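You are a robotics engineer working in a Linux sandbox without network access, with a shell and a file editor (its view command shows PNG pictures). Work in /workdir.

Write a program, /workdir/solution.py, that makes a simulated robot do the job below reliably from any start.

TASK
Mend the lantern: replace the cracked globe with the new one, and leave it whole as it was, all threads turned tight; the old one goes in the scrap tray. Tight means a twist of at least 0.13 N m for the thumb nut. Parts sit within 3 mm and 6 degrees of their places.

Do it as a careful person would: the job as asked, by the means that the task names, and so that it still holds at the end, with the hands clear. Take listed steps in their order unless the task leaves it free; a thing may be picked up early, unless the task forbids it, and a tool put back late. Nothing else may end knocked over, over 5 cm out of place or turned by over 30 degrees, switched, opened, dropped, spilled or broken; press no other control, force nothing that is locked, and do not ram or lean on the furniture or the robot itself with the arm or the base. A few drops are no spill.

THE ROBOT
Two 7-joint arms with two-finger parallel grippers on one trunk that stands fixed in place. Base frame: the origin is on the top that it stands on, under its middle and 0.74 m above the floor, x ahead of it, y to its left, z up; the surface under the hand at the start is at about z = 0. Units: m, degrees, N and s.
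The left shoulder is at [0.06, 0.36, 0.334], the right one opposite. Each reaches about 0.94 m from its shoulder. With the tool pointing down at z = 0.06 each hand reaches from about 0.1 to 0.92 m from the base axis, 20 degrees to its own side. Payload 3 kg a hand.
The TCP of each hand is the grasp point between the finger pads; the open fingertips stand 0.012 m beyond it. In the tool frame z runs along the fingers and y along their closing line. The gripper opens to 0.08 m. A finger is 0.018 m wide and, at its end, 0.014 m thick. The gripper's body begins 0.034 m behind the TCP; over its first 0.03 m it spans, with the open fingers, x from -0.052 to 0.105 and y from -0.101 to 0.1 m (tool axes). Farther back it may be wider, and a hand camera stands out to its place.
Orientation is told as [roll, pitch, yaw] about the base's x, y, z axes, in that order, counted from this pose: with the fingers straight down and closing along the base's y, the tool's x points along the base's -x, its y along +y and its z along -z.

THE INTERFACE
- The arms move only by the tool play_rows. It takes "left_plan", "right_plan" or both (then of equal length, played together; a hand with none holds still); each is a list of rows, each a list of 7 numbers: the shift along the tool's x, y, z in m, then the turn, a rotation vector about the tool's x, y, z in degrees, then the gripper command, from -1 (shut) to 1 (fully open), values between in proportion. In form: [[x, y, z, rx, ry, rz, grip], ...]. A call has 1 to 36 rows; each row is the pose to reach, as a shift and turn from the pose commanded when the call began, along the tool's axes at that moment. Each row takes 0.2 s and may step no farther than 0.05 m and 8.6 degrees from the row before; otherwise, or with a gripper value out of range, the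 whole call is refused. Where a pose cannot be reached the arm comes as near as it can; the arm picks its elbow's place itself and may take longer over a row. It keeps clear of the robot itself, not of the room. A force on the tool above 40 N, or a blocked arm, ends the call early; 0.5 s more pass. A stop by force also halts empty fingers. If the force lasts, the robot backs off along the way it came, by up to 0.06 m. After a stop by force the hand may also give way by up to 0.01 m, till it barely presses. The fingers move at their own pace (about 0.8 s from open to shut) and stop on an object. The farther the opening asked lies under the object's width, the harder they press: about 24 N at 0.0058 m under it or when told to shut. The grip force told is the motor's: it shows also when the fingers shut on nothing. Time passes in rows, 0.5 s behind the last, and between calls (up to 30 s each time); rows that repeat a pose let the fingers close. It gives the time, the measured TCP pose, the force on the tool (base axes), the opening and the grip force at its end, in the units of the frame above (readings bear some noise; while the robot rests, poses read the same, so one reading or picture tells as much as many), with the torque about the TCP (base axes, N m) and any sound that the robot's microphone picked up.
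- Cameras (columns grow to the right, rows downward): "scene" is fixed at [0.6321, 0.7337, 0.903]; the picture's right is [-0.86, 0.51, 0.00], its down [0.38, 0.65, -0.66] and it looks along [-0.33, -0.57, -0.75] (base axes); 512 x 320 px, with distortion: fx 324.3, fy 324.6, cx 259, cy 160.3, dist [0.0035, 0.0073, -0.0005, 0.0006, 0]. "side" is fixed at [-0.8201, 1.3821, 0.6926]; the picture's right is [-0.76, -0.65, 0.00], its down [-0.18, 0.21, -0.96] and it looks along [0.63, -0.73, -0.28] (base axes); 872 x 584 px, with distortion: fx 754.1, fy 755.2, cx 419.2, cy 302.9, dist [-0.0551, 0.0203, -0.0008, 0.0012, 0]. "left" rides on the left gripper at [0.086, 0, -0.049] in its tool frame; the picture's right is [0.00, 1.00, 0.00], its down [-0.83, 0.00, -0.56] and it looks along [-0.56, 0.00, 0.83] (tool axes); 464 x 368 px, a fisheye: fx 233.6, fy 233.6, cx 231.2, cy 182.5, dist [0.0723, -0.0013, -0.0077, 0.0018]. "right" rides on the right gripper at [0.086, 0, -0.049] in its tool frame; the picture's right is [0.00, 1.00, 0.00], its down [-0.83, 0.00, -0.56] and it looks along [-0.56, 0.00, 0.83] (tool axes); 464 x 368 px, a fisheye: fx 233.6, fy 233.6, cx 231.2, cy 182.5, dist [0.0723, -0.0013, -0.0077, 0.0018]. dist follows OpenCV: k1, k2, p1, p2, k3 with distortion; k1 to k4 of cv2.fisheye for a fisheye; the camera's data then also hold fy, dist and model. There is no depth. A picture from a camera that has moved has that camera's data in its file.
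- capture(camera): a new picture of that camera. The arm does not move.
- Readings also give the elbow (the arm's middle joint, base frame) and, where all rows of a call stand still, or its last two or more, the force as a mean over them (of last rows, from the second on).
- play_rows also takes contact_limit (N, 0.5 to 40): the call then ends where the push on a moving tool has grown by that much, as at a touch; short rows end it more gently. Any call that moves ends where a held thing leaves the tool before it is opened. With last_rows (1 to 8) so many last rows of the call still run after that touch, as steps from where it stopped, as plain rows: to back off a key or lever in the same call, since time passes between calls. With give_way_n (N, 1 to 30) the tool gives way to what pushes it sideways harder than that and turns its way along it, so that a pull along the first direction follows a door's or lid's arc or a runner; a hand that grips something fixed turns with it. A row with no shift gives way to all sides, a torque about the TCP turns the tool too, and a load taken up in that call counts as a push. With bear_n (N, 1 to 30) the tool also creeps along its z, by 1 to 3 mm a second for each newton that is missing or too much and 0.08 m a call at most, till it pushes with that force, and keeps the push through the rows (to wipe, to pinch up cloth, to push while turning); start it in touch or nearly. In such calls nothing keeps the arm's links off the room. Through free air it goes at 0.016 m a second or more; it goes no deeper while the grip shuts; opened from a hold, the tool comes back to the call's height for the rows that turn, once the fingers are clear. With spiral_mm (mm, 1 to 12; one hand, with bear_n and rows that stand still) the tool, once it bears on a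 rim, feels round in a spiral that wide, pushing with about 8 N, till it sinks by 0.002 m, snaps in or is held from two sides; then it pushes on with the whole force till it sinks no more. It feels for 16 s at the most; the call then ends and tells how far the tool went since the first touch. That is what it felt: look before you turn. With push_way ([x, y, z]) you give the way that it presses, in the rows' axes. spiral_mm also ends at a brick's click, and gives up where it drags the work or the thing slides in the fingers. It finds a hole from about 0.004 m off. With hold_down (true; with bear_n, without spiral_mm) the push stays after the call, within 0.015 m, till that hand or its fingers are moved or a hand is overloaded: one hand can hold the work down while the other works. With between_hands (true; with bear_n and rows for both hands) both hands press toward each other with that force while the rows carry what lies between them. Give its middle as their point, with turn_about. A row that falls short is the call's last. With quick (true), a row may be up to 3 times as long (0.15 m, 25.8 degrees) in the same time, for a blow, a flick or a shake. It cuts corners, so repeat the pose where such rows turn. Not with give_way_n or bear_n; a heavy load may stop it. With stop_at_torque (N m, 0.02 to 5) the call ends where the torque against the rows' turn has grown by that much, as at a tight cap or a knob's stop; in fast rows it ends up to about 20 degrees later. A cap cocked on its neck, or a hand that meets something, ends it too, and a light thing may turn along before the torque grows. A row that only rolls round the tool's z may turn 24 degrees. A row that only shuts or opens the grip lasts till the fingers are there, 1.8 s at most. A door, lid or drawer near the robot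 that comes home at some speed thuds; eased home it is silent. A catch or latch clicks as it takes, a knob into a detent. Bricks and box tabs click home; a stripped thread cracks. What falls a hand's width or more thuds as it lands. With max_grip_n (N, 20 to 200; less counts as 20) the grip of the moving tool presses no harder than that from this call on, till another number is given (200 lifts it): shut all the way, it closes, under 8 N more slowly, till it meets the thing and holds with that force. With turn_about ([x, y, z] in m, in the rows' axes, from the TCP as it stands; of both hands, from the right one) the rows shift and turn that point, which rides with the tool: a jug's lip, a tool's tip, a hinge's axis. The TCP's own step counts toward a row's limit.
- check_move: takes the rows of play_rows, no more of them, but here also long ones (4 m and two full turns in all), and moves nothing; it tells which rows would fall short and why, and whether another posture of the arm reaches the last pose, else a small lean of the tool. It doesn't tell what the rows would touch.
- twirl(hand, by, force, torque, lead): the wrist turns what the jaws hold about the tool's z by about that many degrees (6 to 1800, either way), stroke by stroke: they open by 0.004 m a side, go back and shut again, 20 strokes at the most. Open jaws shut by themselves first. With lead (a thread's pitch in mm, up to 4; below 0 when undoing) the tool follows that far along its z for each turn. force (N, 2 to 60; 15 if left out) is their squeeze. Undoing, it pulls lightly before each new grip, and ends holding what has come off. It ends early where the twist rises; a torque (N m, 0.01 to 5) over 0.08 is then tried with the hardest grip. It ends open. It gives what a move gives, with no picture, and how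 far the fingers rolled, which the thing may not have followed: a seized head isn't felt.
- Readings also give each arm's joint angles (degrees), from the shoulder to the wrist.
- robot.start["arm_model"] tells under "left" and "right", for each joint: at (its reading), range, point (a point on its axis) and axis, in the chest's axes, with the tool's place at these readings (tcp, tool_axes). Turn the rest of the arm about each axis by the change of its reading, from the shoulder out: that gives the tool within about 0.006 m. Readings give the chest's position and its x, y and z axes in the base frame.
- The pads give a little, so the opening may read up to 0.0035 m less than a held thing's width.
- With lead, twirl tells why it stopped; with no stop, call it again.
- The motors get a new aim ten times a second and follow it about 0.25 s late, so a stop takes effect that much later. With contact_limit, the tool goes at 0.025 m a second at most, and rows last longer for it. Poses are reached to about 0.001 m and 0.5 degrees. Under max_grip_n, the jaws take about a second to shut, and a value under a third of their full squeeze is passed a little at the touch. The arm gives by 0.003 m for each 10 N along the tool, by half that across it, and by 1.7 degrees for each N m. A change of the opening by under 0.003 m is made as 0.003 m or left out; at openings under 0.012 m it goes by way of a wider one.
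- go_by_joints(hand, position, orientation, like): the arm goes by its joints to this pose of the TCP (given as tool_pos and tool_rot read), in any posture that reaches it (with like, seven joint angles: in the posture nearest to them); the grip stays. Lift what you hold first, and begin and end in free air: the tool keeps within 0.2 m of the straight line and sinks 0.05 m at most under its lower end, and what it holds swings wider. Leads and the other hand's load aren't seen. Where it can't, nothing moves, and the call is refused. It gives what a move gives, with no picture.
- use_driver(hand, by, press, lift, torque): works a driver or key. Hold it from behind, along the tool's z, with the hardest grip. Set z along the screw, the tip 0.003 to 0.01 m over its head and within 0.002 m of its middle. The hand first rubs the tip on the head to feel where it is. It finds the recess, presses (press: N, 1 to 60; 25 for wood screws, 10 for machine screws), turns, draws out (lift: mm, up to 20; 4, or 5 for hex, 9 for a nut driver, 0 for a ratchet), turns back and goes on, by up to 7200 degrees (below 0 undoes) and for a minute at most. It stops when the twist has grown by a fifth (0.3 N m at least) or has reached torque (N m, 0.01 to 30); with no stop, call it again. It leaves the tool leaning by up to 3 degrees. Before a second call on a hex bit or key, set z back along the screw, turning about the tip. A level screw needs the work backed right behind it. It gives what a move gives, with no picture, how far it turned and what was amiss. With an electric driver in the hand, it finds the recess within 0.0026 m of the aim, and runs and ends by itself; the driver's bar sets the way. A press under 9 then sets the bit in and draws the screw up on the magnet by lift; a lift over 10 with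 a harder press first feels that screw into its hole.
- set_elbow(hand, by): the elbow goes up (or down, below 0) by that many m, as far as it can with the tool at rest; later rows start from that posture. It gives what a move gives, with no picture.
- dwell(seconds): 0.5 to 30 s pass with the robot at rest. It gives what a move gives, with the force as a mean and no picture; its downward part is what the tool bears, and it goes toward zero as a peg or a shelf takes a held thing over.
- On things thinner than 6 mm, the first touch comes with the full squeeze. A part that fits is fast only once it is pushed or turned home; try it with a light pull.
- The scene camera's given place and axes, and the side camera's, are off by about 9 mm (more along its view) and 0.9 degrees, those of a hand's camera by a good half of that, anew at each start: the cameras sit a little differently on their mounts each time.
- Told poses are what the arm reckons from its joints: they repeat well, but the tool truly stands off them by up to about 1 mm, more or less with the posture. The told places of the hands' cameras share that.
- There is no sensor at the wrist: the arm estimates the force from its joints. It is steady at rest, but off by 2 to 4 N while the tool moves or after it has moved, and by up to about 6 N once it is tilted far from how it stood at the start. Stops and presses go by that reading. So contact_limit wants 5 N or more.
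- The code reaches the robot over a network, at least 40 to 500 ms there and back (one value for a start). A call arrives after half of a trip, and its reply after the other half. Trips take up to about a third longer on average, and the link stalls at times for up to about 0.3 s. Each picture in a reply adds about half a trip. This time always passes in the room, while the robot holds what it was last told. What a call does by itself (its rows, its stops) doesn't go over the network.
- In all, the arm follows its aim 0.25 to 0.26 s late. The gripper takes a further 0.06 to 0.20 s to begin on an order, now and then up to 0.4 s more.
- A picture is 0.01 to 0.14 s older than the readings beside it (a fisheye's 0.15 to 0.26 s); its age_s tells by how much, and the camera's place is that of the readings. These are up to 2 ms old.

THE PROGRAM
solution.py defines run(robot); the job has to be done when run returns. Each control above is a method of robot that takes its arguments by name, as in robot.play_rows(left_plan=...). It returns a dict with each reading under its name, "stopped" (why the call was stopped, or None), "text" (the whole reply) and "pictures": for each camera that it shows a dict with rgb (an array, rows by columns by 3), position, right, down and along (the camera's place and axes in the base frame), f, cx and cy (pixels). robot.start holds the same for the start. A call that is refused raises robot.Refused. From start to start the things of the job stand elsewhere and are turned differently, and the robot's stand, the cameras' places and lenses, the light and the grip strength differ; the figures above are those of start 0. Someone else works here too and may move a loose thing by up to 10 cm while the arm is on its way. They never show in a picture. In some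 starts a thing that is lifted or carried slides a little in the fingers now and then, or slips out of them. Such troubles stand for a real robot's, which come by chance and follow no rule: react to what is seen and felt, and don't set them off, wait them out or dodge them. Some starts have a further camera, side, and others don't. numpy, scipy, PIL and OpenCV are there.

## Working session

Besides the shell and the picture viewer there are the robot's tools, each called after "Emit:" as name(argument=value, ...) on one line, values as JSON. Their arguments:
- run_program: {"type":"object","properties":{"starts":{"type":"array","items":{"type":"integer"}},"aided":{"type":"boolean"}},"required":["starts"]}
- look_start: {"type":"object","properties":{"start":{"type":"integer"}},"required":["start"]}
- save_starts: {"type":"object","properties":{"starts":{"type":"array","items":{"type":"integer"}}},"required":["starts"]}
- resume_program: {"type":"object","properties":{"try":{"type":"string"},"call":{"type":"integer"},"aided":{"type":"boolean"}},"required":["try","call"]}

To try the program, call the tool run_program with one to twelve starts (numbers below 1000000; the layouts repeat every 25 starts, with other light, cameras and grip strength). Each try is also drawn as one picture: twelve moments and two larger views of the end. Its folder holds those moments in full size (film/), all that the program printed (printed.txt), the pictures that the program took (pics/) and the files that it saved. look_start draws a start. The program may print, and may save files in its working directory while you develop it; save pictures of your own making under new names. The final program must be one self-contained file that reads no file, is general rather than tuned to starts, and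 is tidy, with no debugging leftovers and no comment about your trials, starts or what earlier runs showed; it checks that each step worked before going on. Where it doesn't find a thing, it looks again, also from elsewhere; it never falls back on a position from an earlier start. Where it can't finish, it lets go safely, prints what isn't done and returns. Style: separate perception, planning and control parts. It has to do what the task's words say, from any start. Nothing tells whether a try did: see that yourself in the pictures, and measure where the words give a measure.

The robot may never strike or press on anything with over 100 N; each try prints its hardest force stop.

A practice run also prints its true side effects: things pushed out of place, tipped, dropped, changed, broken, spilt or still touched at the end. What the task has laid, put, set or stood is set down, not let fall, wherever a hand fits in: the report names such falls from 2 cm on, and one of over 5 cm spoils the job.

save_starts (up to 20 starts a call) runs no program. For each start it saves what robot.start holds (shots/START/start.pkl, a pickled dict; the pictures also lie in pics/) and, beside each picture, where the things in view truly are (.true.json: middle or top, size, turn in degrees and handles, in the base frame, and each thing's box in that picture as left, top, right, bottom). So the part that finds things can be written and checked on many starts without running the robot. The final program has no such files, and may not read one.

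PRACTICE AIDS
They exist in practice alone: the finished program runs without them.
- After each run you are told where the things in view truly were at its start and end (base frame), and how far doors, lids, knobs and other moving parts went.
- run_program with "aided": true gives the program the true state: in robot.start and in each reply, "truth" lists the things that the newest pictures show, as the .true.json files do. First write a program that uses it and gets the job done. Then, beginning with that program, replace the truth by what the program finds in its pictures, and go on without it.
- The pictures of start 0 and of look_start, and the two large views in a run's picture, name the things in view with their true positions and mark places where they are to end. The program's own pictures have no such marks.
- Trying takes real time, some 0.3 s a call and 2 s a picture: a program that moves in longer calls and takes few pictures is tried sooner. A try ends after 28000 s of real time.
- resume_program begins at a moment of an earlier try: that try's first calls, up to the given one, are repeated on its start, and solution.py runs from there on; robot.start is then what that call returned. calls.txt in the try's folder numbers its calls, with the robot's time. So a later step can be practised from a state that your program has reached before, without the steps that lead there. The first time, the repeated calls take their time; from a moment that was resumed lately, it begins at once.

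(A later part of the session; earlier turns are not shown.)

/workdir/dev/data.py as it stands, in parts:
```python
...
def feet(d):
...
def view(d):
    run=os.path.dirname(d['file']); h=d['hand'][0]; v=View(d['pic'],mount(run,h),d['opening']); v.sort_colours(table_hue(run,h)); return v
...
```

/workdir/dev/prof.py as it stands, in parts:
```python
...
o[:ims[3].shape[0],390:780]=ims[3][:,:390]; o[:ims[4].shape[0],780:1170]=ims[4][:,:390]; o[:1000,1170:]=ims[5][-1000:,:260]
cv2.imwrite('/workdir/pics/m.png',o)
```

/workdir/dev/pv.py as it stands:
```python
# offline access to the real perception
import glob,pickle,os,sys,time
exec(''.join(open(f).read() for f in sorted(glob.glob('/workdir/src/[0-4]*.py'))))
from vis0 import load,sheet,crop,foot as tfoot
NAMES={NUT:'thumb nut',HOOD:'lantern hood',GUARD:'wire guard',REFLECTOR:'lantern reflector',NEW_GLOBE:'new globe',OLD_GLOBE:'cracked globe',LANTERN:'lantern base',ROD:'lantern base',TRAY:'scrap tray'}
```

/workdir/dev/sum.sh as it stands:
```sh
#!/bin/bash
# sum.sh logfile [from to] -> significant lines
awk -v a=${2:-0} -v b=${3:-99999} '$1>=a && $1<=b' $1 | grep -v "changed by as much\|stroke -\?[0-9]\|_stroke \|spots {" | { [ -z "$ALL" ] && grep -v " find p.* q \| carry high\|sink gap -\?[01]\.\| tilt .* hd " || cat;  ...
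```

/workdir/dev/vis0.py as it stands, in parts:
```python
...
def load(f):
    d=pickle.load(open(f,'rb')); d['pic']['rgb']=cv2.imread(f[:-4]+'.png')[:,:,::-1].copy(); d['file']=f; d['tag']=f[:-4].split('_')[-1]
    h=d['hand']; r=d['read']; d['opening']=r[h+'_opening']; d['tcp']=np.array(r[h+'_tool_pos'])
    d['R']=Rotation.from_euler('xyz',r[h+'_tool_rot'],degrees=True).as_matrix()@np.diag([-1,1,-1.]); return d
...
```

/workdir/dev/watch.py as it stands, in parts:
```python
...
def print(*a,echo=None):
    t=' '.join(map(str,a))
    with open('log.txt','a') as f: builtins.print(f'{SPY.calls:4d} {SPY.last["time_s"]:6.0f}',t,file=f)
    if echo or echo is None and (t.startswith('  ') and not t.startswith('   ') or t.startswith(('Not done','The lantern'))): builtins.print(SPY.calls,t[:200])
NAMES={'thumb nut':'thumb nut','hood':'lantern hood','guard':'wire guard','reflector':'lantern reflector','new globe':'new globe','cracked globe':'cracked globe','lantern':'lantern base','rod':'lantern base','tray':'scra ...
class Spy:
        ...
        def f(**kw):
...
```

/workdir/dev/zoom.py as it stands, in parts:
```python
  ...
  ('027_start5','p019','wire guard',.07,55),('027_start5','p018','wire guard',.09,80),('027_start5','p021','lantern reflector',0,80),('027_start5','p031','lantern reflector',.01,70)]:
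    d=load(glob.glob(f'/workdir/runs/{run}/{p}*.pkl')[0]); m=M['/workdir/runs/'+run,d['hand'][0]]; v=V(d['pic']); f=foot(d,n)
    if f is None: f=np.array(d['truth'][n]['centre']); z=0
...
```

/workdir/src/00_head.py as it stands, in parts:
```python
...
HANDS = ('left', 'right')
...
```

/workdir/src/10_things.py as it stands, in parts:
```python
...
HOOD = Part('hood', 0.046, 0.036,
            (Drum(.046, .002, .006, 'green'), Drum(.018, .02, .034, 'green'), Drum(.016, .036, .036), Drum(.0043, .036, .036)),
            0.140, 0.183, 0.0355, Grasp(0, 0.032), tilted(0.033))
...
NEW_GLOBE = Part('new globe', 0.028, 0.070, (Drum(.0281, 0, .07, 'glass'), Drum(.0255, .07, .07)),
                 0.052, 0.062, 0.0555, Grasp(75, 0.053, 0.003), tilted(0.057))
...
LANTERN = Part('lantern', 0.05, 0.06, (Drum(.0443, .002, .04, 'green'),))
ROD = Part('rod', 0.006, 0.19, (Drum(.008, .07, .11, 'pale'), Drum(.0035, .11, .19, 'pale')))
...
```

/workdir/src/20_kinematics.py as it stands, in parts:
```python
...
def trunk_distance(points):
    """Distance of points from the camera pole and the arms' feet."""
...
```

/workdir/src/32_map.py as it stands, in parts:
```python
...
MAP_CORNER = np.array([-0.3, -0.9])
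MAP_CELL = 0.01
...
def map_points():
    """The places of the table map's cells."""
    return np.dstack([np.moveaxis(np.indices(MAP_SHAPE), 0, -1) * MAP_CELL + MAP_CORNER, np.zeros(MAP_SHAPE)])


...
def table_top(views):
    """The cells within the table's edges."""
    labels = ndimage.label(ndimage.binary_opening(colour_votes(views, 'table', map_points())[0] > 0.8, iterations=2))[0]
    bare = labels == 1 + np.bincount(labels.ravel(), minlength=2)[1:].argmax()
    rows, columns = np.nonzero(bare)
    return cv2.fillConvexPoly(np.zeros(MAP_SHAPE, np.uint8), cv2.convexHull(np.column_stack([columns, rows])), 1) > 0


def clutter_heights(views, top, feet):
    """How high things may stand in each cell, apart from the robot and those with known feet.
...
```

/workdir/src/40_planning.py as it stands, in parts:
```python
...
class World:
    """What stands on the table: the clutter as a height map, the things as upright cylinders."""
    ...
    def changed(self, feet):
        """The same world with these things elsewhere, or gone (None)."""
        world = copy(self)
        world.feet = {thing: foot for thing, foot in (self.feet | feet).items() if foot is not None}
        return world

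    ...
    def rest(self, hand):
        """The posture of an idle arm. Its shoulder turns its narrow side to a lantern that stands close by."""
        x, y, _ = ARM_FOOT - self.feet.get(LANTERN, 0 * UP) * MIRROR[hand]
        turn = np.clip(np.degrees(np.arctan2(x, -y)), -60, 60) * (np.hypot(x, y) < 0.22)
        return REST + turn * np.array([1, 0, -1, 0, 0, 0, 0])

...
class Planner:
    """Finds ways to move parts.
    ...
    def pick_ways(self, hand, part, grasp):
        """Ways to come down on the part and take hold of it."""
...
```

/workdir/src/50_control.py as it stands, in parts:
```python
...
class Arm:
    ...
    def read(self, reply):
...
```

```bash
cd /workdir; grep "spots {" runs/032_start22/log.txt | cut -c1-200; ALL=1 dev/sum.sh runs/032_start7/log.txt 540 552;  ALL=1 dev/sum.sh runs/032_start8/log.txt 522 530; ALL=1 dev/sum.sh runs/032_start8/log.txt 560 580; cd dev; cat > rebuild.py <<'E'
# rebuild the program's world from a run's pictures: world(run, picture number)
from data import *
exec(open('/workdir/src/50_control.py').read())
BY={p.name:p for p in NAMES}
def world(run,n=None):
    run=glob.glob(f'/workdir/runs/{run}')[0]; fs=sorted(glob.glob(run+'/p*.pkl')); ds=[load(f) for f in fs[:9]]
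    views=[view(d) for d in ds[:8]]; top=table_top(views); F={BY[k]:v for k,v in ds[8]['meta']['feet'].items()}
    H=clutter_heights(views,top,F); W=World(H,top); W.H=H; W.top=top
    d=load(fs[-1] if n is None else fs[n-1]); return W.changed({BY[k]:v for k,v in d['meta']['feet'].items()}),d
def draw(W,f='/workdir/pics/m.png',extra=()):
    im=cv2.applyColorMap(np.uint8(W.H/.28*255),cv2.COLORMAP_VIRIDIS); im[~W.top]//=2; im[trunk_distance(map_points())<=0]=200
    im=cv2.resize(im,None,fx=5,fy=5,interpolation=0); px=lambda p:tuple(int(x) for x in ((p[:2]-MAP_CORNER)/MAP_CELL*5+2)[::-1])
    for p,g in W.feet.items(): cv2.circle(im,px(g),int(p.radius*500),(255,255,255),1)
    for g in extra: cv2.circle(im,px(g),2,(0,0,255),-1)
    im=im[::-1,::-1]; f and cv2.imwrite(f,im); return im
E
cat > f6.py <<'E'
from rebuild import *
W,d=world('032_start22'); draw(W); print({p.name:f.round(3) for p,f in W.feet.items() if p.fit or p is LANTERN},W.rest('left'))
for name,w in(('now',W),('no hood',W.changed({HOOD:None})),('no lantern',W.changed({LANTERN:None,ROD:None}))):
  for slack in(1,.25):
    P=Planner(w,np.random.default_rng(0),slack); print(name,slack,[(h[0],g.tilt,len(P.pick_ways(h,NEW_GLOBE,g))) for h in HANDS for g in (NEW_GLOBE.fit,)+NEW_GLOBE.loose])
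E
OMP_NUM_THREADS=1 python3 f6.py
```

```text
  40     63     spots {'new globe': [0.33, 0.12], 'cracked globe': [0.24, 0.48], 'guard': [0.24, -0.24], 'hood': [0.12, 0.09], 'thumb nut': [0.36, 0.24]}
 541 901 sink gap 0.3 off [-1.3, -0.1, 0.3] force [-1. 1.2 -0.6]
 544 904 find p079_r_left lantern 5 shift [0.2, 0.2, -0.0] q 0.46 top 0.51 err [2.4, 0.0]
 545 906 put on the hood
 548 915 there is no way for the left arm
 548 915 recovered; missing [] load None
 548 915 put on the hood
 524 823 sink gap 0.0 off [0.6, 0.0, 0.0] force [ 1.4 3.8 -2.2]
 526 825 the left hand did not get there: the pose is out of reach
 527 833 recovered; missing [] load None
 527 833 put on the new globe
 560 901 find p078_r_seek lantern 3 shift [-0.2, 0.2, 0.2] q 0.45 top 0.44 err [-0.0, 0.9]
 560 901 put on the reflector
 570 928 find p079_l_base lantern 3 shift [-3.1, 3.9, -0.3] q 0.38 top 0.27 err [-3.1, 4.7]
 572 931 find p080_l_base lantern 3 NONE
 572 931 the lantern is not to be seen
 573 936 recovered; missing ['lantern'] load None
 573 936 look for the lantern
 577 940 find p081_l_seek lantern 3 shift [2.6, -4.5, 0.4] q 0.4 top 0.43 err [-0.5, 0.3]
 577 940 put on the reflector
{'lantern': array([0.228, 0.229, 0.   ]), 'new globe': array([0.076, 0.226, 0.   ]), 'thumb nut': array([0.362, 0.238, 0.   ]), 'hood': array([0.119, 0.09 , 0.   ]), 'guard': array([ 0.238, -0.241,  0.   ]), 'cracked globe': array([0.24, 0.48, 0.  ]), 'reflector': array([0.24 , 0.48 , 0.063])} [-142.17685416    3.           52.17685416  103.            0.
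  105.            0.        ]
now 1 [('l', 75, 0), ('l', 0, 0), ('l', 20, 0), ('l', -25, 0), ('l', 40, 0), ('r', 75, 0), ('r', 0, 0), ('r', 20, 0), ('r', -25, 0), ('r', 40, 0)]
now 0.25 [('l', 75, 0), ('l', 0, 0), ('l', 20, 0), ('l', -25, 0), ('l', 40, 0), ('r', 75, 0), ('r', 0, 0), ('r', 20, 0), ('r', -25, 0), ('r', 40, 0)]
no hood 1 [('l', 75, 0), ('l', 0, 0), ('l', 20, 0), ('l', -25, 0), ('l', 40, 0), ('r', 75, 0), ('r', 0, 0), ('r', 20, 0), ('r', -25, 0), ('r', 40, 0)]
no hood 0.25 [('l', 75, 0), ('l', 0, 0), ('l', 20, 0), ('l', -25, 0), ('l', 40, 0), ('r', 75, 0), ('r', 0, 0), ('r', 20, 0), ('r', -25, 0), ('r', 40, 0)]
no lantern 1 [('l', 75, 0), ('l', 0, 0), ('l', 20, 0), ('l', -25, 0), ('l', 40, 0), ('r', 75, 0), ('r', 0, 0), ('r', 20, 0), ('r', -25, 6), ('r', 40, 0)]
no lantern 0.25 [('l', 75, 10), ('l', 0, 0), ('l', 20, 0), ('l', -25, 0), ('l', 40, 0), ('r', 75, 14), ('r', 0, 0), ('r', 20, 0), ('r', -25, 45), ('r', 40, 0)]
```

View /workdir/pics/m.png

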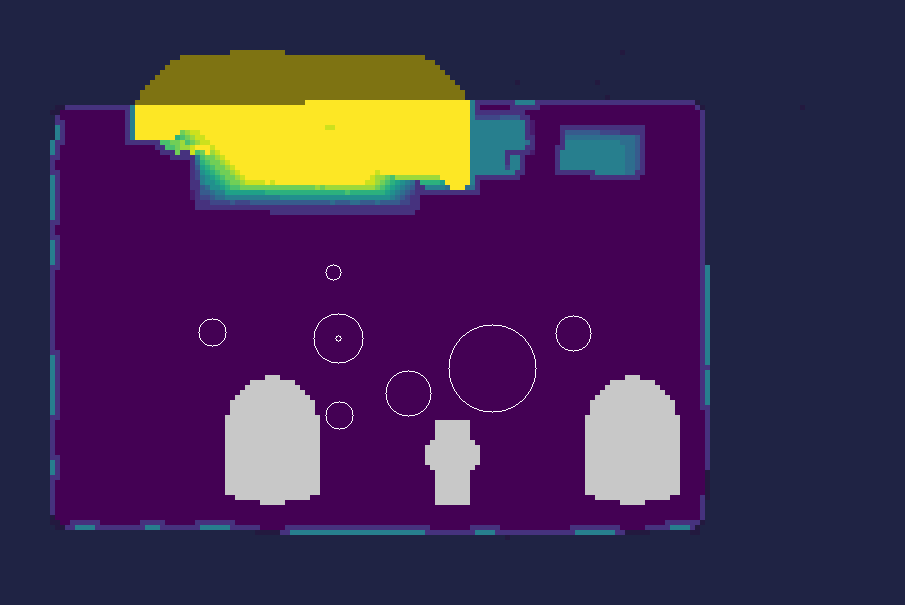

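```bash
cd /workdir; wc -l src/*.py; cat src/00_head.py src/10_things.py
```

```text
   26 src/00_head.py
   92 src/10_things.py
  129 src/20_kinematics.py
   67 src/30_camera.py
  164 src/31_view.py
   75 src/32_map.py
  108 src/33_sight.py
  415 src/40_planning.py
  134 src/50_control.py
  411 src/51_handler.py
  113 src/52_thread.py
  121 src/60_job.py
 1855 total
"""Mend the lantern: take it apart, change the globe, scrap the old one, put it together again.

The file has five parts: what is known of the things, the arms' kinematics, perception,
planning and control. The job itself is at the end. Units are m, degrees, N and s.
"""
import time
from contextlib import suppress
from copy import copy
from dataclasses import dataclass, replace
from functools import partial

import cv2
import numpy as np
from scipy import ndimage
from scipy.spatial.transform import Rotation

HANDS = ('left', 'right')
UP = np.array([0., 0., 1.])
LEVEL = np.array([1., 1., 0.])    # takes the height out of a shift
OPEN = 0.08                       # the fingers' full opening


class Trouble(Exception):
    """A step did not work out."""


# ---------------------------------------------------------------- the things

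@dataclass(frozen=True)
class Grasp:
    tilt: float        # of the fingers from straight down
    height: float      # of the TCP over the part's foot
    short: float = 0.  # how far the TCP stays short of the part's axis
    spin: float = None   # for a part that lies: the hand's heading from that of its axis
    put: 'Grasp' = None  # and what the grasp has become when the part is set down


@dataclass(frozen=True)
class Drum:
    """An upright cylinder in a thing's shape. One without height is a ring."""
    radius: float
    bottom: float
    top: float
    colour: str = ''   # none for a ring or hole that hides nothing


@dataclass(frozen=True, eq=False)
class Part:
    name: str
    radius: float
    height: float
    shape: tuple
    seat: float = 0.        # height of its foot in the lantern
    meets: float = 0.       # and where, on its way down, it first needs to be in line
    width: float = 0.       # between the pads
    fit: Grasp = None       # the grasp that passes it over the rod
    loose: tuple = ()       # grasps that serve away from the rod

    def middle(self, lean):
        """The height of the part's middle when it rests with its axis leaning so far from upright."""
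        sin, cos = np.abs(np.sin(np.radians(lean))), np.cos(np.radians(lean))
        rims = [(drum.radius, height) for drum in self.shape for height in (drum.bottom, drum.top)] + [(0, 0)]
        return np.max([radius * sin + (self.height / 2 - height) * cos for radius, height in rims], 0)


def tilted(height):
    """Grasps from above, the straightest first."""
    return tuple(Grasp(tilt, height, 0.002 * (tilt > 30)) for tilt in (0, 20, -25, 40))


TRAY_FLOOR = 0.004
LEAD = 0.00125 / 360    # how far the nut rises for each degree
THREAD = 2160.          # the turn from the thread's start to the nut's seat
NUT = Part('thumb nut', 0.016, 0.020, (Drum(.0155, .006, .016, 'black'), Drum(.012, .02, .02)),
           0.176, 0.19, 0.031, Grasp(0, 0.0155), tilted(0.0155))
HOOD = Part('hood', 0.046, 0.036,
            (Drum(.046, .002, .006, 'green'), Drum(.018, .02, .034, 'green'), Drum(.016, .036, .036), Drum(.0043, .036, .036)),
            0.140, 0.183, 0.0355, Grasp(0, 0.032), tilted(0.033))
GUARD = Part('guard', 0.0375, 0.097,
             (Drum(.0128, .085, .097, 'pale'), Drum(.0043, .097, .097),
              *(Drum(radius, height, height) for radius in (.033, .036) for height in (.003, .045))),
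             0.052, 0.106, 0.0253, Grasp(75, 0.101, 0.002), tilted(0.104))
REFLECTOR = Part('reflector', 0.029, 0.021,
                 (Drum(.0288, .0093, .0093, 'pale'), Drum(.0108, .012, .021, 'pale'), Drum(.0045, .021, .021)),
                 0.115, 0.19, 0.0215, Grasp(75, 0.023, 0.002), (Grasp(0, 0.023),))
NEW_GLOBE = Part('new globe', 0.028, 0.070, (Drum(.0281, 0, .07, 'glass'), Drum(.0255, .07, .07)),
                 0.052, 0.062, 0.0555, Grasp(75, 0.053, 0.003), tilted(0.057))
OLD_GLOBE = replace(NEW_GLOBE, name='cracked globe', shape=(Drum(.0281, 0, .07, 'amber'), Drum(.0255, .07, .07)))
LANTERN = Part('lantern', 0.05, 0.06, (Drum(.0443, .002, .04, 'green'),))
ROD = Part('rod', 0.006, 0.19, (Drum(.008, .07, .11, 'pale'), Drum(.0035, .11, .19, 'pale')))
TRAY = Part('tray', 0.088, 0.035, (Drum(.08, .033, .033, 'red'),))
WHOLE = (LANTERN, ROD, OLD_GLOBE, REFLECTOR, GUARD, HOOD, NUT)    # the lantern as it is found


def tipping(part, lean, height, tilt, to, sense=1, back=0.003):
    """A grasp that takes a fallen part from one lean to another.

    The fingers pinch the axis at this height, with the TCP so far back. The part leans toward the
    hand's heading, or with sense -1 away from it. tilt is that of the fingers as they take it.
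    """
    def grasp(angle):
        up, tool = height - part.height / 2, tilt + sense * (lean - angle)
        a, t = np.radians([sense * angle, tool])
        return Grasp(tool, part.middle(angle) + up * np.cos(a) + back * np.cos(t), back * np.sin(t) - up * np.sin(a))

    return replace(grasp(lean), spin=90 - 90 * sense, put=grasp(to))


# For each part the leans at which it can lie, with the grasps that bring it nearer to upright.
GLOBE_TIPPINGS = tuple(replace(tipping(NEW_GLOBE, 90, height, tilt, 0), spin=spin)
                       for height, tilt in ((0.052, -15), (0.058, -5), (0.058, -25)) for spin in (0, 180))
TIPPINGS = {NEW_GLOBE: {90: GLOBE_TIPPINGS}, OLD_GLOBE: {90: GLOBE_TIPPINGS},
            GUARD: {105: (tipping(GUARD, 105, 0.099, -20, 0),)},
            HOOD: {133: (tipping(HOOD, 133, 0.03, 42, 45, -1, 0.006),), 180: ()},
            REFLECTOR: {180: (tipping(REFLECTOR, 180, 0.008, -24, 80, back=0.006),)},
            NUT: {180: (tipping(NUT, 180, 0.011, -24, 106, back=0.007),), 90: (tipping(NUT, 90, 0.011, -24, 20),)}}
```

```bash
cd /workdir; cat src/60_job.py src/51_handler.py
```

```text
# ---------------------------------------------------------------- the job

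SYMMETRY = {GUARD: 90, HOOD: 30}    # turns that leave a part as it was
MOST_STEPS, MOST_TROUBLES = 70, 15


class Job:
    """The steps of the job. Each is chosen by where the parts are, so that a failed one is taken up again."""

    def __init__(self, robot):
        self.handler = Handler(robot)
        self.thread = Thread(self.handler)
        self.spots = None

    @property
    def world(self):
        return self.handler.world

    def on_lantern(self, part):
        return part in self.world.stack(LANTERN)

    def seat(self, part):
        return self.thread.foot() if part is NUT else self.world.feet[LANTERN] + part.seat * UP

    def look_over(self):
        self.handler.survey()
        self.spots = self.handler.planner().share_out_table(self.handler.postures())

    def stage(self, part, grasps, goal):
        """Move a part to a spot from which it can be taken to the goal."""
        for slack in SLACKS:
            spots = self.handler.planner(slack).spots_in_reach(part, grasps, goal, self.world.free_spots(part))
            if self.handler.move_part(part, part.loose, spots):
                return
        raise Trouble(f'there is no way to move the {part.name}')

    def park(self, part, grasps):
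        """Move a part to the spot that is kept for it, or else to any free one. Tells whether there was a way."""
        free = self.world.free_spots(part)
        kept = [spot for spot in free if part in self.spots and np.linalg.norm(spot - self.spots[part]) < 0.022]
        return self.handler.move_part(part, grasps, kept, slacks=SLACKS[:2]) or self.handler.move_part(part, grasps, free)

    def take_off(self, part):
        if part is NUT:
            self.thread.undone -= 720    # should it not come off, it is undone some more
        if not self.park(part, [part.fit]):
            if self.on_lantern(NEW_GLOBE):
                raise Trouble(f'there is no way to take off the {part.name}')
            self.stage(NEW_GLOBE, [NEW_GLOBE.fit], self.seat(NEW_GLOBE))

    def stand_up(self, part):
        if self.on_lantern(part):
            self.take_off(part)
        elif not self.park(part, TIPPINGS[part][self.world.lying[part][1]]):
            raise Trouble(f'there is no way to stand the {part.name} up')

    def fit(self, part):
        if part is NUT:
            self.thread.undone = THREAD
        move, goal = self.handler.move_part, self.seat(part)
        turns = ANY_TURN[(ANY_TURN + self.handler.turned[part]) % SYMMETRY.get(part, 15) == 0]
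        if part is REFLECTOR and OLD_GLOBE not in self.world.stack(part):
            top = self.world.feet[OLD_GLOBE] + (REFLECTOR.seat - OLD_GLOBE.seat) * UP
            if not move(part, part.loose, [top]):
                raise Trouble('there is no way to take up the reflector')
        elif not (move(part, [part.fit], [goal], turns, SLACKS[:2]) or move(part, [part.fit], [goal])):
            self.stage(part, [part.fit], goal)

    def scrap(self):
        self.handler.missing = [TRAY]
        self.handler.seek()
        goal = self.world.feet[TRAY] + TRAY_FLOOR * UP
        if not self.handler.move_part(OLD_GLOBE, OLD_GLOBE.loose, [goal]):
            self.stage(OLD_GLOBE, OLD_GLOBE.loose, goal)

    def steps_left(self):
        """What is still to be done, in its order: each step in words and as a function."""
        handler, steps = self.handler, []
        if self.spots is None:
            return [('find the things and mend the lantern', self.look_over)]
        if handler.load:
            return [(f'put down the {handler.load.part.name}', handler.put_away)]
        if handler.missing:
            steps.append((f'look for the {handler.missing[0].name}', handler.seek))
        steps += [(f'stand the {part.name} up', partial(self.stand_up, part)) for part in self.world.lying
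                  if not (part is OLD_GLOBE and TRAY in self.world.stack(part) and self.on_lantern(REFLECTOR))]
        old = self.on_lantern(OLD_GLOBE)
        if old and self.on_lantern(NUT) and self.thread.undone < OFF_THREAD:
            steps.append(('undo the thumb nut', self.thread.undo))
        steps += [(f'take off the {part.name}', partial(self.take_off, part))
                  for part in (NUT, HOOD, GUARD, OLD_GLOBE) if old and self.on_lantern(part)]
        for part in (NEW_GLOBE, REFLECTOR, OLD_GLOBE, GUARD, HOOD, NUT):
            if part is OLD_GLOBE and TRAY not in self.world.stack(part):
                steps.append(('put the cracked globe in the tray', self.scrap))
            if part is not OLD_GLOBE and (old or not self.on_lantern(part)):
                steps.append((f'put on the {part.name}', partial(self.fit, part)))
        if old or not self.thread.tight:
            steps.append(('tighten the thumb nut', self.thread.tighten))
        return steps

    def run(self):
        troubles = 0
        for _ in range(MOST_STEPS):
            steps = self.steps_left()
            if not steps or troubles == MOST_TROUBLES:
                break
            words, step = steps[0]
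            print(words)
            try:
                step()
            except Trouble as trouble:
                print(f'  {trouble}')
                troubles += 1
                self.handler.recover()
        left = [words for words, _ in self.steps_left()]
        self.handler.finish()
        print('Not done: ' + '; '.join(left) if left else 'The lantern is mended.')


def run(robot):
    Job(robot).run()
# Views of the table for the right hand, mirrored for the left: the camera's place, the hand's heading.
SURVEY = (((0.38, -0.45, 0.56), 180.), ((0.60, -0.28, 0.56), 90.), ((0.32, -0.12, 0.56), 150.), ((0.28, 0.10, 0.54), 100.))
AROUND = grid(0.132, 0.004)     # the shifts by which a thing may have been moved


@dataclass
class Load:
    """What a hand has hold of."""
    arm: Arm
    part: Part
    grasp: Grasp
    stack: dict     # the feet of the part and its riders, from the part's foot
    places: list    # where it came from, and where it was to go

    def foot(self):
        """Where the part's foot is, if it has not slid."""
        return self.arm.point - grasp_point(0, self.arm.heading, self.grasp)

    def gone(self):
        return self.arm.opening < self.part.width - 0.005 or 'left the tool' in str(self.arm.stopped)


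class Handler:
    """Looks at parts and moves them, and keeps track of where they are."""

    def __init__(self, robot):
        self.arms = {hand: Arm(robot, hand) for hand in HANDS}
        self.random = np.random.default_rng(0)
        unknown = np.all([np.linalg.norm(map_points() - ARM_FOOT * m, axis=-1) > 0.19 for m in MIRROR.values()], 0)
        self.world = World(TALL * unknown, unknown)
        self.sight = None
        self.load = None
        self.missing = []                                # things that are not known to be at their places
        self.turned = dict.fromkeys(WHOLE + (NEW_GLOBE,), 0.)
        self.attempt, self.failed = None, []             # parts with their plans

    def planner(self, slack=1.):
        return Planner(self.world, self.random, slack, self.failed)

    def postures(self):
        return {hand: arm.joints for hand, arm in self.arms.items()}

    def present(self, arm, slack):
        """The arm as it stands, as the one way to go on from."""
        return Ways(self.world, arm.hand, slack, joints=arm.joints[None], point=arm.aim[0][None],
                    heading=np.array([arm.heading]), tilt=np.array([arm.tilt]))

    # Moves that keep clear of what is known

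    def by_joints(self, arm, goal):
        route = self.planner().route(arm.hand, arm.joints, goal, idle=self.arms[other(arm.hand)].joints)
        if route is None:
            raise Trouble(f'there is no way for the {arm.hand} arm')
        arm.go(route)

    def rest(self, arm):
        if np.abs(arm.joints - self.world.rest(arm.hand)).max() > 6:
            self.by_joints(arm, self.world.rest(arm.hand))

    def travel(self, arm, goal):
        """Put the other arm out of the way and take this one to a posture."""
        self.rest(self.arms[other(arm.hand)])
        self.by_joints(arm, goal)

    def check_way(self, arm, point, turn=0., **check):
        if not len(self.present(arm, 0.02).follow(point[None], turn, **check)):
            raise Trouble(f'the way of the {arm.hand} hand is not free')

    def glide(self, arm, point, turn=0., step=0.03, **check):
        """Move the tool along a straight line."""
        self.check_way(arm, point, turn, **check)
        arm.move(point, turn, step)

    # Looking

    def picture_from(self, arm, points, headings, tilt):
        """A picture from one of these poses of the tool; None if the arm gets to none."""
        ways = self.planner().postures(arm.hand, points, headings, tilt, 200)
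        for joints in ways.best(3, np.abs(ways['joints'] - arm.joints).max(1) / 40)['joints']:
            try:
                self.travel(arm, joints)
                return arm.capture()
            except Trouble as trouble:
                print(f'  {trouble}')
        return None

    def look_round(self, scatter):
        """Views of the whole table, from about the usual places."""
        pictures = {hand: [] for hand in HANDS}
        for hand in HANDS[::-1]:
            for place, heading in SURVEY:
                heading *= MIRROR[hand][1]
                place = place * MIRROR[hand] + self.random.uniform(-scatter, scatter, 3) * LEVEL
                point = place - tool_axes(heading, CAMERA_TILT) @ CAMERA
                picture = self.picture_from(self.arms[hand], [point], [heading], CAMERA_TILT)
                pictures[hand] += [picture] if picture else []
        if not (self.sight or all(pictures.values())):
            raise Trouble('the hands cannot look over the table')
        self.sight = self.sight or Sight(pictures)
        return [self.sight.view(hand, picture) for hand, some in pictures.items() for picture in some]

    def survey(self):
        """Find the lantern, the tray and the new globe, and map all else."""
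        for arm in self.arms.values():
            arm.move(np.append(arm.point[:2], 0.48))
        views = []
        for scatter in (0., 0.08, 0.15):
            views += self.look_round(scatter)
            top, feet = table_top(views), {}
            for stack in ({part: part.seat * UP for part in WHOLE}, {TRAY: 0 * UP}, {NEW_GLOBE: 0 * UP}):
                shift = self.sight.search(views, stack, top, feet.items())
                if shift is None:
                    print(f'  the {next(iter(stack)).name} is not to be seen')
                    break
                feet |= shifted(stack, shift)
            else:
                self.world = World(clutter_heights(views, top, feet), top).changed(feet)
                return
        raise Trouble('not all things of the job are to be seen')

    def look(self, arm):
        return self.sight.view(arm.hand, arm.capture(), arm.opening)

    def look_down(self, place):
        """A list with a view from above the place, or from near there. It is empty if no hand gets there."""
        headings = np.arange(0., 360., 30)
        for aside, height in ((0., 0.34), (0.1, 0.36), (0.15, 0.45)):
            eyes = place * LEVEL + height * UP - aside * level(headings)
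            for arm in sorted(self.arms.values(), key=lambda arm: np.linalg.norm(arm.point - place)):
                picture = self.picture_from(arm, eyes - tool_axes(headings, CAMERA_TILT) @ CAMERA, headings, CAMERA_TILT)
                if picture:
                    return [self.sight.view(arm.hand, picture)]
        return []

    def locate(self, view, thing, whole=True):
        """Correct the place of a thing and of all on the same spot. Gives those that the view does not show."""
        if thing in self.world.lying:
            return [] if self.confirm([view], thing, self.world.feet[thing]) else [thing]
        spot = self.world.stack(thing)
        stack = {part: foot for part, foot in spot.items() if part not in self.world.lying}
        shift = self.sight.find([view], stack, AROUND, self.world.others(spot))
        if shift is None:
            return [part for part in stack if not part.fit][:1] or list(stack)
        self.world.feet |= shifted(spot, shift * LEVEL)
        top = max(stack, key=lambda part: stack[part][2] + part.height * (part is not ROD))
        return [top] if whole and top.fit and len(stack) > 1 and not self.sight.shows(view, shifted(stack, shift), top) else []

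    def check_place(self, arm, thing, whole=True):
        """See that a thing is about where it should be, and correct its place."""
        before = self.world.feet[thing]
        self.missing = self.locate(self.look(arm), thing, whole)
        if self.missing:
            raise Trouble(f'the {self.missing[0].name} is not to be seen')
        if np.linalg.norm(self.world.feet[thing] - before) > 0.02:
            raise Trouble(f'the {thing.name} has been moved')

    # Finding what is missing

    def poses(self, views, part, places, grain):
        """How the part may rest at these places of the table, or on what is near them, the likeliest first."""
        feet, others = self.world.feet, self.world.others(self.missing + [part])
        found = self.sight.find_fallen([view.without(others) for view in views], part, places[apart(places, others)],
                                       (0, *TIPPINGS[part]), grain)
        base = {REFLECTOR: OLD_GLOBE, HOOD: None, NUT: None}.get(part, LANTERN)
        if base and base not in self.world.lying and np.linalg.norm(places - feet[base] * LEVEL, axis=1).min(initial=1) < 0.03:
            seat = feet[base] + (part.seat - base.seat) * UP
            places = np.concatenate([seat + grid(0.021, 0.003) + rise * UP for rise in (0, 0.008)])
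            found += self.sight.find_fallen(views, part, places, (0, 10), grain)
        return [pose for _, pose in sorted(found, key=lambda entry: -entry[0])]

    def confirm(self, views, part, place):
        """Note how the part rests, if these close views show it near the place."""
        world, poses = self.world, self.poses(views, part, place * LEVEL + grid(0.03, 0.003), 'fine')
        if not poses:
            return False
        place, (heading, lean) = poses[0][:3], poses[0][3:]
        world.lying.pop(part, None)
        if place[2] > 0.03:
            world.feet[part] = place + (part.fit.height - part.height / 2) * np.sin(np.radians(lean)) * level(heading)
        else:
            world.feet[part] = place * LEVEL + TRAY_FLOOR * UP * (TRAY in world.things_at(place))
        if lean > 45 or LANTERN in world.things_at(place):
            world.lying[part] = heading, min(TIPPINGS[part], key=lambda rest: abs(rest - lean))
        return True

    def trace(self, views, thing):
        """Search the views for a thing, and take a closer look where it seems to be. Tells whether it is there."""
        world, seen = self.world, []
        if not thing.fit:
            stack = shifted(world.stack(thing), -world.feet[thing])
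            shift = self.sight.search(views, stack, world.open, world.others(stack))
            world.feet |= {} if shift is None else shifted(stack, shift)
            return shift is not None
        for pose in self.poses(views, thing, covered(views, world.open), 'coarse'):
            if len(seen) < 3 and all(np.linalg.norm(pose[:2] - place[:2]) > 0.03 for place in seen):
                seen.append(pose[:3])
                if self.confirm(self.look_down(pose[:3]), thing, pose[:3]):
                    return True
        return False

    def seek(self):
        """Look for the first thing that is missing: from above its last place, then all over the table."""
        thing = self.missing[0]
        views = self.look_down(self.world.feet[thing])
        if views and thing not in self.world.lying and (len(self.world.stack(thing)) > 1 or not thing.fit):
            if not self.locate(views[0], thing):
                self.missing = [part for part in self.missing if part not in self.world.stack(thing)]
                return
        for scatter in (0., 0.1, None):
            if views and self.trace(views, thing):
                self.missing.remove(thing)
                return
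            views = self.look_round(scatter) if scatter is not None else []
        raise Trouble(f'the {thing.name} is nowhere to be seen')

    # Taking

    def close_in(self, arm, entry, thing, grasp, rise=0.):
        """Go to a posture over a thing, down to where the hand looks at it, and correct its place.

        The grasp is that of a part whose foot is so far above the thing's.
        """
        self.travel(arm, entry)
        if arm.point[2] > look_point(self.world.feet[thing] + rise * UP, arm.heading, grasp)[2] + 0.03:
            self.check_place(arm, thing, whole=False)
            self.glide(arm, look_point(self.world.feet[thing] + rise * UP, arm.heading, grasp), skip=self.world.stack(thing))
        self.check_place(arm, thing)

    def approach(self, part, plan):
        """Bring the open fingers round the part. Gives the arm."""
        arm, grasp, feet = self.arms[plan.hand], plan.grasp, self.world.feet
        there, lie, turn = self.world.stack(part), self.world.lying.get(part), 0.
        self.attempt = part, plan
        self.close_in(arm, plan.entry, part, grasp)
        if grasp.spin is not None:
            heading, lean = self.world.lying.get(part, (0, 0))
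            turn = (heading - lie[0] + 90) % 180 - 90 if lean == 90 else wrapped(heading - lie[0]) * (lean < 180)
            if lean != lie[1] or abs(turn) > 20:
                raise Trouble(f'the {part.name} lies otherwise than it seemed')
        point, above = (place(feet[part], arm.heading + turn, grasp) for place in (grasp_point, look_point))
        self.check_way(arm, point, turn, skip=there)
        arm.move(point + 0.7 * (above - point), turn)
        if not (arm.feel(point, 0.005, 12) or np.linalg.norm(arm.point - point) < 0.003):
            raise Trouble(f'the fingers met something on their way to the {part.name}')
        arm.settle(point)
        return arm

    def take(self, part, plan):
        arm, world = self.approach(part, plan), self.world
        arm.shut_on(part)
        foot = world.feet[part]
        self.load = Load(arm, part, plan.grasp, {thing: world.feet.pop(thing) - foot for thing in world.riders(part)}, [foot])
        for thing in self.load.stack:
            world.lying.pop(thing, None)

    def way_on(self, goals, turns):
        """The best way to take the load to one of the goals, or None."""
        load = self.load
        world = self.world.changed(shifted(load.stack, load.foot()))
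        for slack in (*SLACKS, 0.1) if len(goals) else ():
            ways = Planner(world, self.random, slack).carry_ways(self.present(load.arm, slack), load.part, load.grasp,
                                                                 np.array(goals), np.array(turns), 500)
            if len(ways):
                return ways.best(1, ways['effort']).first()
        return None

    def check_load(self):
        if self.load.gone():
            raise Trouble(f'the {self.load.part.name} has slipped out of the fingers')

    def draw_off(self, point):
        """Lift the load off the rod, and see at first that the lantern stays behind."""
        arm, part = self.load.arm, self.load.part
        start = arm.aim[0]
        free = arm.feel(start + 0.014 * UP, 0.005, 12)
        self.check_load()
        if not free or part is NUT and self.sight.raised(self.look(arm).without([(NUT, self.load.foot())]), self.world.stack(LANTERN)):
            arm.move(start, step=0.002)
            raise Trouble(f'the {part.name} does not come off')
        self.check_load()
        arm.move(point)

    # Placing

    def right_load(self):
        """See how the load sits in the fingers. If it has slid, allow for that. Tells whether it had."""
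        load, arm = self.load, self.load.arm
        foot = load.foot()
        shift, lean = self.sight.hold(self.look(arm), shifted(load.stack, foot))
        if np.linalg.norm(shift) < 0.003 and abs(lean) < 3:
            return False
        self.glide(arm, arm.aim[0] + 0.008 * UP, step=0.01, skip=self.world.things_at(foot))
        arm.tilt -= lean
        load.grasp = Grasp(arm.tilt, load.grasp.height - shift[2], load.grasp.short + shift @ level(arm.heading))
        return True

    def sink(self, goal, meeting):
        """Lower the load till it is borne, slowly where it meets the lantern or its goal. Gives the gap that is left."""
        arm, rise = self.load.arm, self.load.grasp.height
        stages = ((meeting, 0.005), (meeting - 0.012, 0.002), (goal[2] + 0.004, 0.005))
        stages = [(height, step, 12) for height, step in stages if height > goal[2] + 0.003] + [(goal[2] - 0.006, 0.0008, 8)]
        for height, step, limit in stages:
            if height + rise < arm.aim[0][2] - 0.0005:
                arrived = arm.feel(np.append(arm.aim[0][:2], height + rise), step, limit)
                self.check_load()
                if not arrived:
                    return self.load.foot()[2] - goal[2]
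        raise Trouble(f'nothing bears the {self.load.part.name}')

    def lower(self, goal, beneath):
        """Set the load on its goal. Where it stops short, see whether it has slid, or else feel for the hole."""
        load, arm, gaps = self.load, self.load.arm, [1.]
        fits = any(thing is not TRAY for thing in beneath)
        meeting = load.part.meets + 0.004 if LANTERN in beneath else goal[2] + 0.012 * fits
        moved = fits
        for _ in range(6):
            if moved:
                point = grasp_point(np.append(goal[:2], load.foot()[2]), arm.heading, load.grasp)
                self.glide(arm, point, step=0.005, skip=beneath)
                arm.settle(point)
            gaps.append(self.sink(goal, meeting))
            if gaps[-1] < 0.004 or not fits and gaps[-2] - 0.002 < gaps[-1] < 0.025:
                return
            moved = fits and self.right_load()
            if fits and not moved and load.foot()[2] < meeting:
                arm.seek_hole()
        raise Trouble(f'the {load.part.name} does not go down')

    def leave(self, arm, part, grasp):
        """Let go of a part, see that it stands where it should, and go up."""
        there = self.world.stack(part)
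        arm.set_grip(OPEN)
        self.glide(arm, look_point(self.world.feet[part], arm.heading, grasp), skip=there)
        if part not in self.missing:
            self.check_place(arm, part)
        self.glide(arm, entry_point(arm.aim[0]), skip=there)

    def carry(self, way):
        """Take the load to its goal, set it there and let go. A part that was tipped has to be looked for anew."""
        load, goal, stops = self.load, way['goal'], way['stops']
        tipped, beneath = load.grasp.put, self.world.things_at(goal)
        load.places.append(goal)
        if LANTERN in self.world.things_at(load.foot()):
            self.draw_off(stops[1, :3])
            stops = stops[2:]
        load.grasp = load.grasp.put or load.grasp
        self.turned[load.part] += way['turn']
        load.arm.move_through(stops)
        self.lower(goal, beneath)
        self.world.feet |= shifted(load.stack, goal)
        self.load, self.missing = None, [load.part] if tipped else []
        self.leave(load.arm, load.part, load.grasp)

    def move_part(self, part, grasps, goals, turns=ANY_TURN, slacks=SLACKS):
        """Take a part to one of the goals. Tells whether there was a way.

        Each hand has its own small error, so the one that is to fit a part first looks for itself at what it goes on.
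        """
        plan = next(filter(None, (self.planner(slack).transfer(part, grasps, goals, self.postures(), turns) for slack in slacks)), None)
        if plan is None:
            return False
        arm, feet, goal = self.arms[plan.hand], self.world.feet, plan.goal
        for base in [thing for thing in self.world.things_at(goal) if thing not in (TRAY, part)][:1]:
            self.attempt = part, plan
            self.close_in(arm, plan.exit, base, plan.grasp, goal[2] - feet[base][2])
            self.glide(arm, entry_point(arm.aim[0]), skip=self.world.stack(base))
            goal, goals = np.append(feet[base][:2], goal[2]), []
        self.take(part, plan)
        way = self.way_on([goal], turns) or self.way_on([goal, *goals], ANY_TURN)
        if way is None:
            raise Trouble(f'there is no way on for the {part.name}')
        self.carry(way)
        return True

    # After a trouble

    def put_away(self):
        """Set the load down where it came from, or else on any free spot."""
        origin = self.load.places[0]
        back = [origin] * (LANTERN not in self.world.things_at(origin))
        way = self.way_on(back, ANY_TURN) or self.way_on(self.world.free_spots(self.load.part), ANY_TURN)
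        if way is None:
            raise Trouble(f'there is no way to put the {self.load.part.name} down')
        self.carry(way)

    def recover(self):
        """Account for a load that has slipped out or has not left its place, and get empty hands into free air."""
        load = self.load
        if self.attempt and not (load and load.gone()):
            self.failed.append(self.attempt)
        if load and (load.gone() or np.linalg.norm(load.foot() - load.places[0]) < 0.003):
            under = [place for place in load.places if np.linalg.norm((load.foot() - place) * LEVEL) < 0.035]
            self.world.feet |= shifted(load.stack, under[0] if under else load.foot() * LEVEL)
            self.load, self.missing = None, list(load.stack)
        self.attempt = None
        for arm in () if self.load else self.arms.values():
            with suppress(Trouble):
                arm.withdraw()

    def finish(self):
        """Set down what is still held, and take the hands out of the way."""
        if self.load:
            with suppress(Trouble):
                self.load.arm.feel(self.load.arm.aim[0] - (self.load.foot()[2] + 0.006) * UP, 0.002, 8)
            self.load = None
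            self.recover()
        for arm in self.arms.values():
            with suppress(Trouble):
                self.rest(arm)
```

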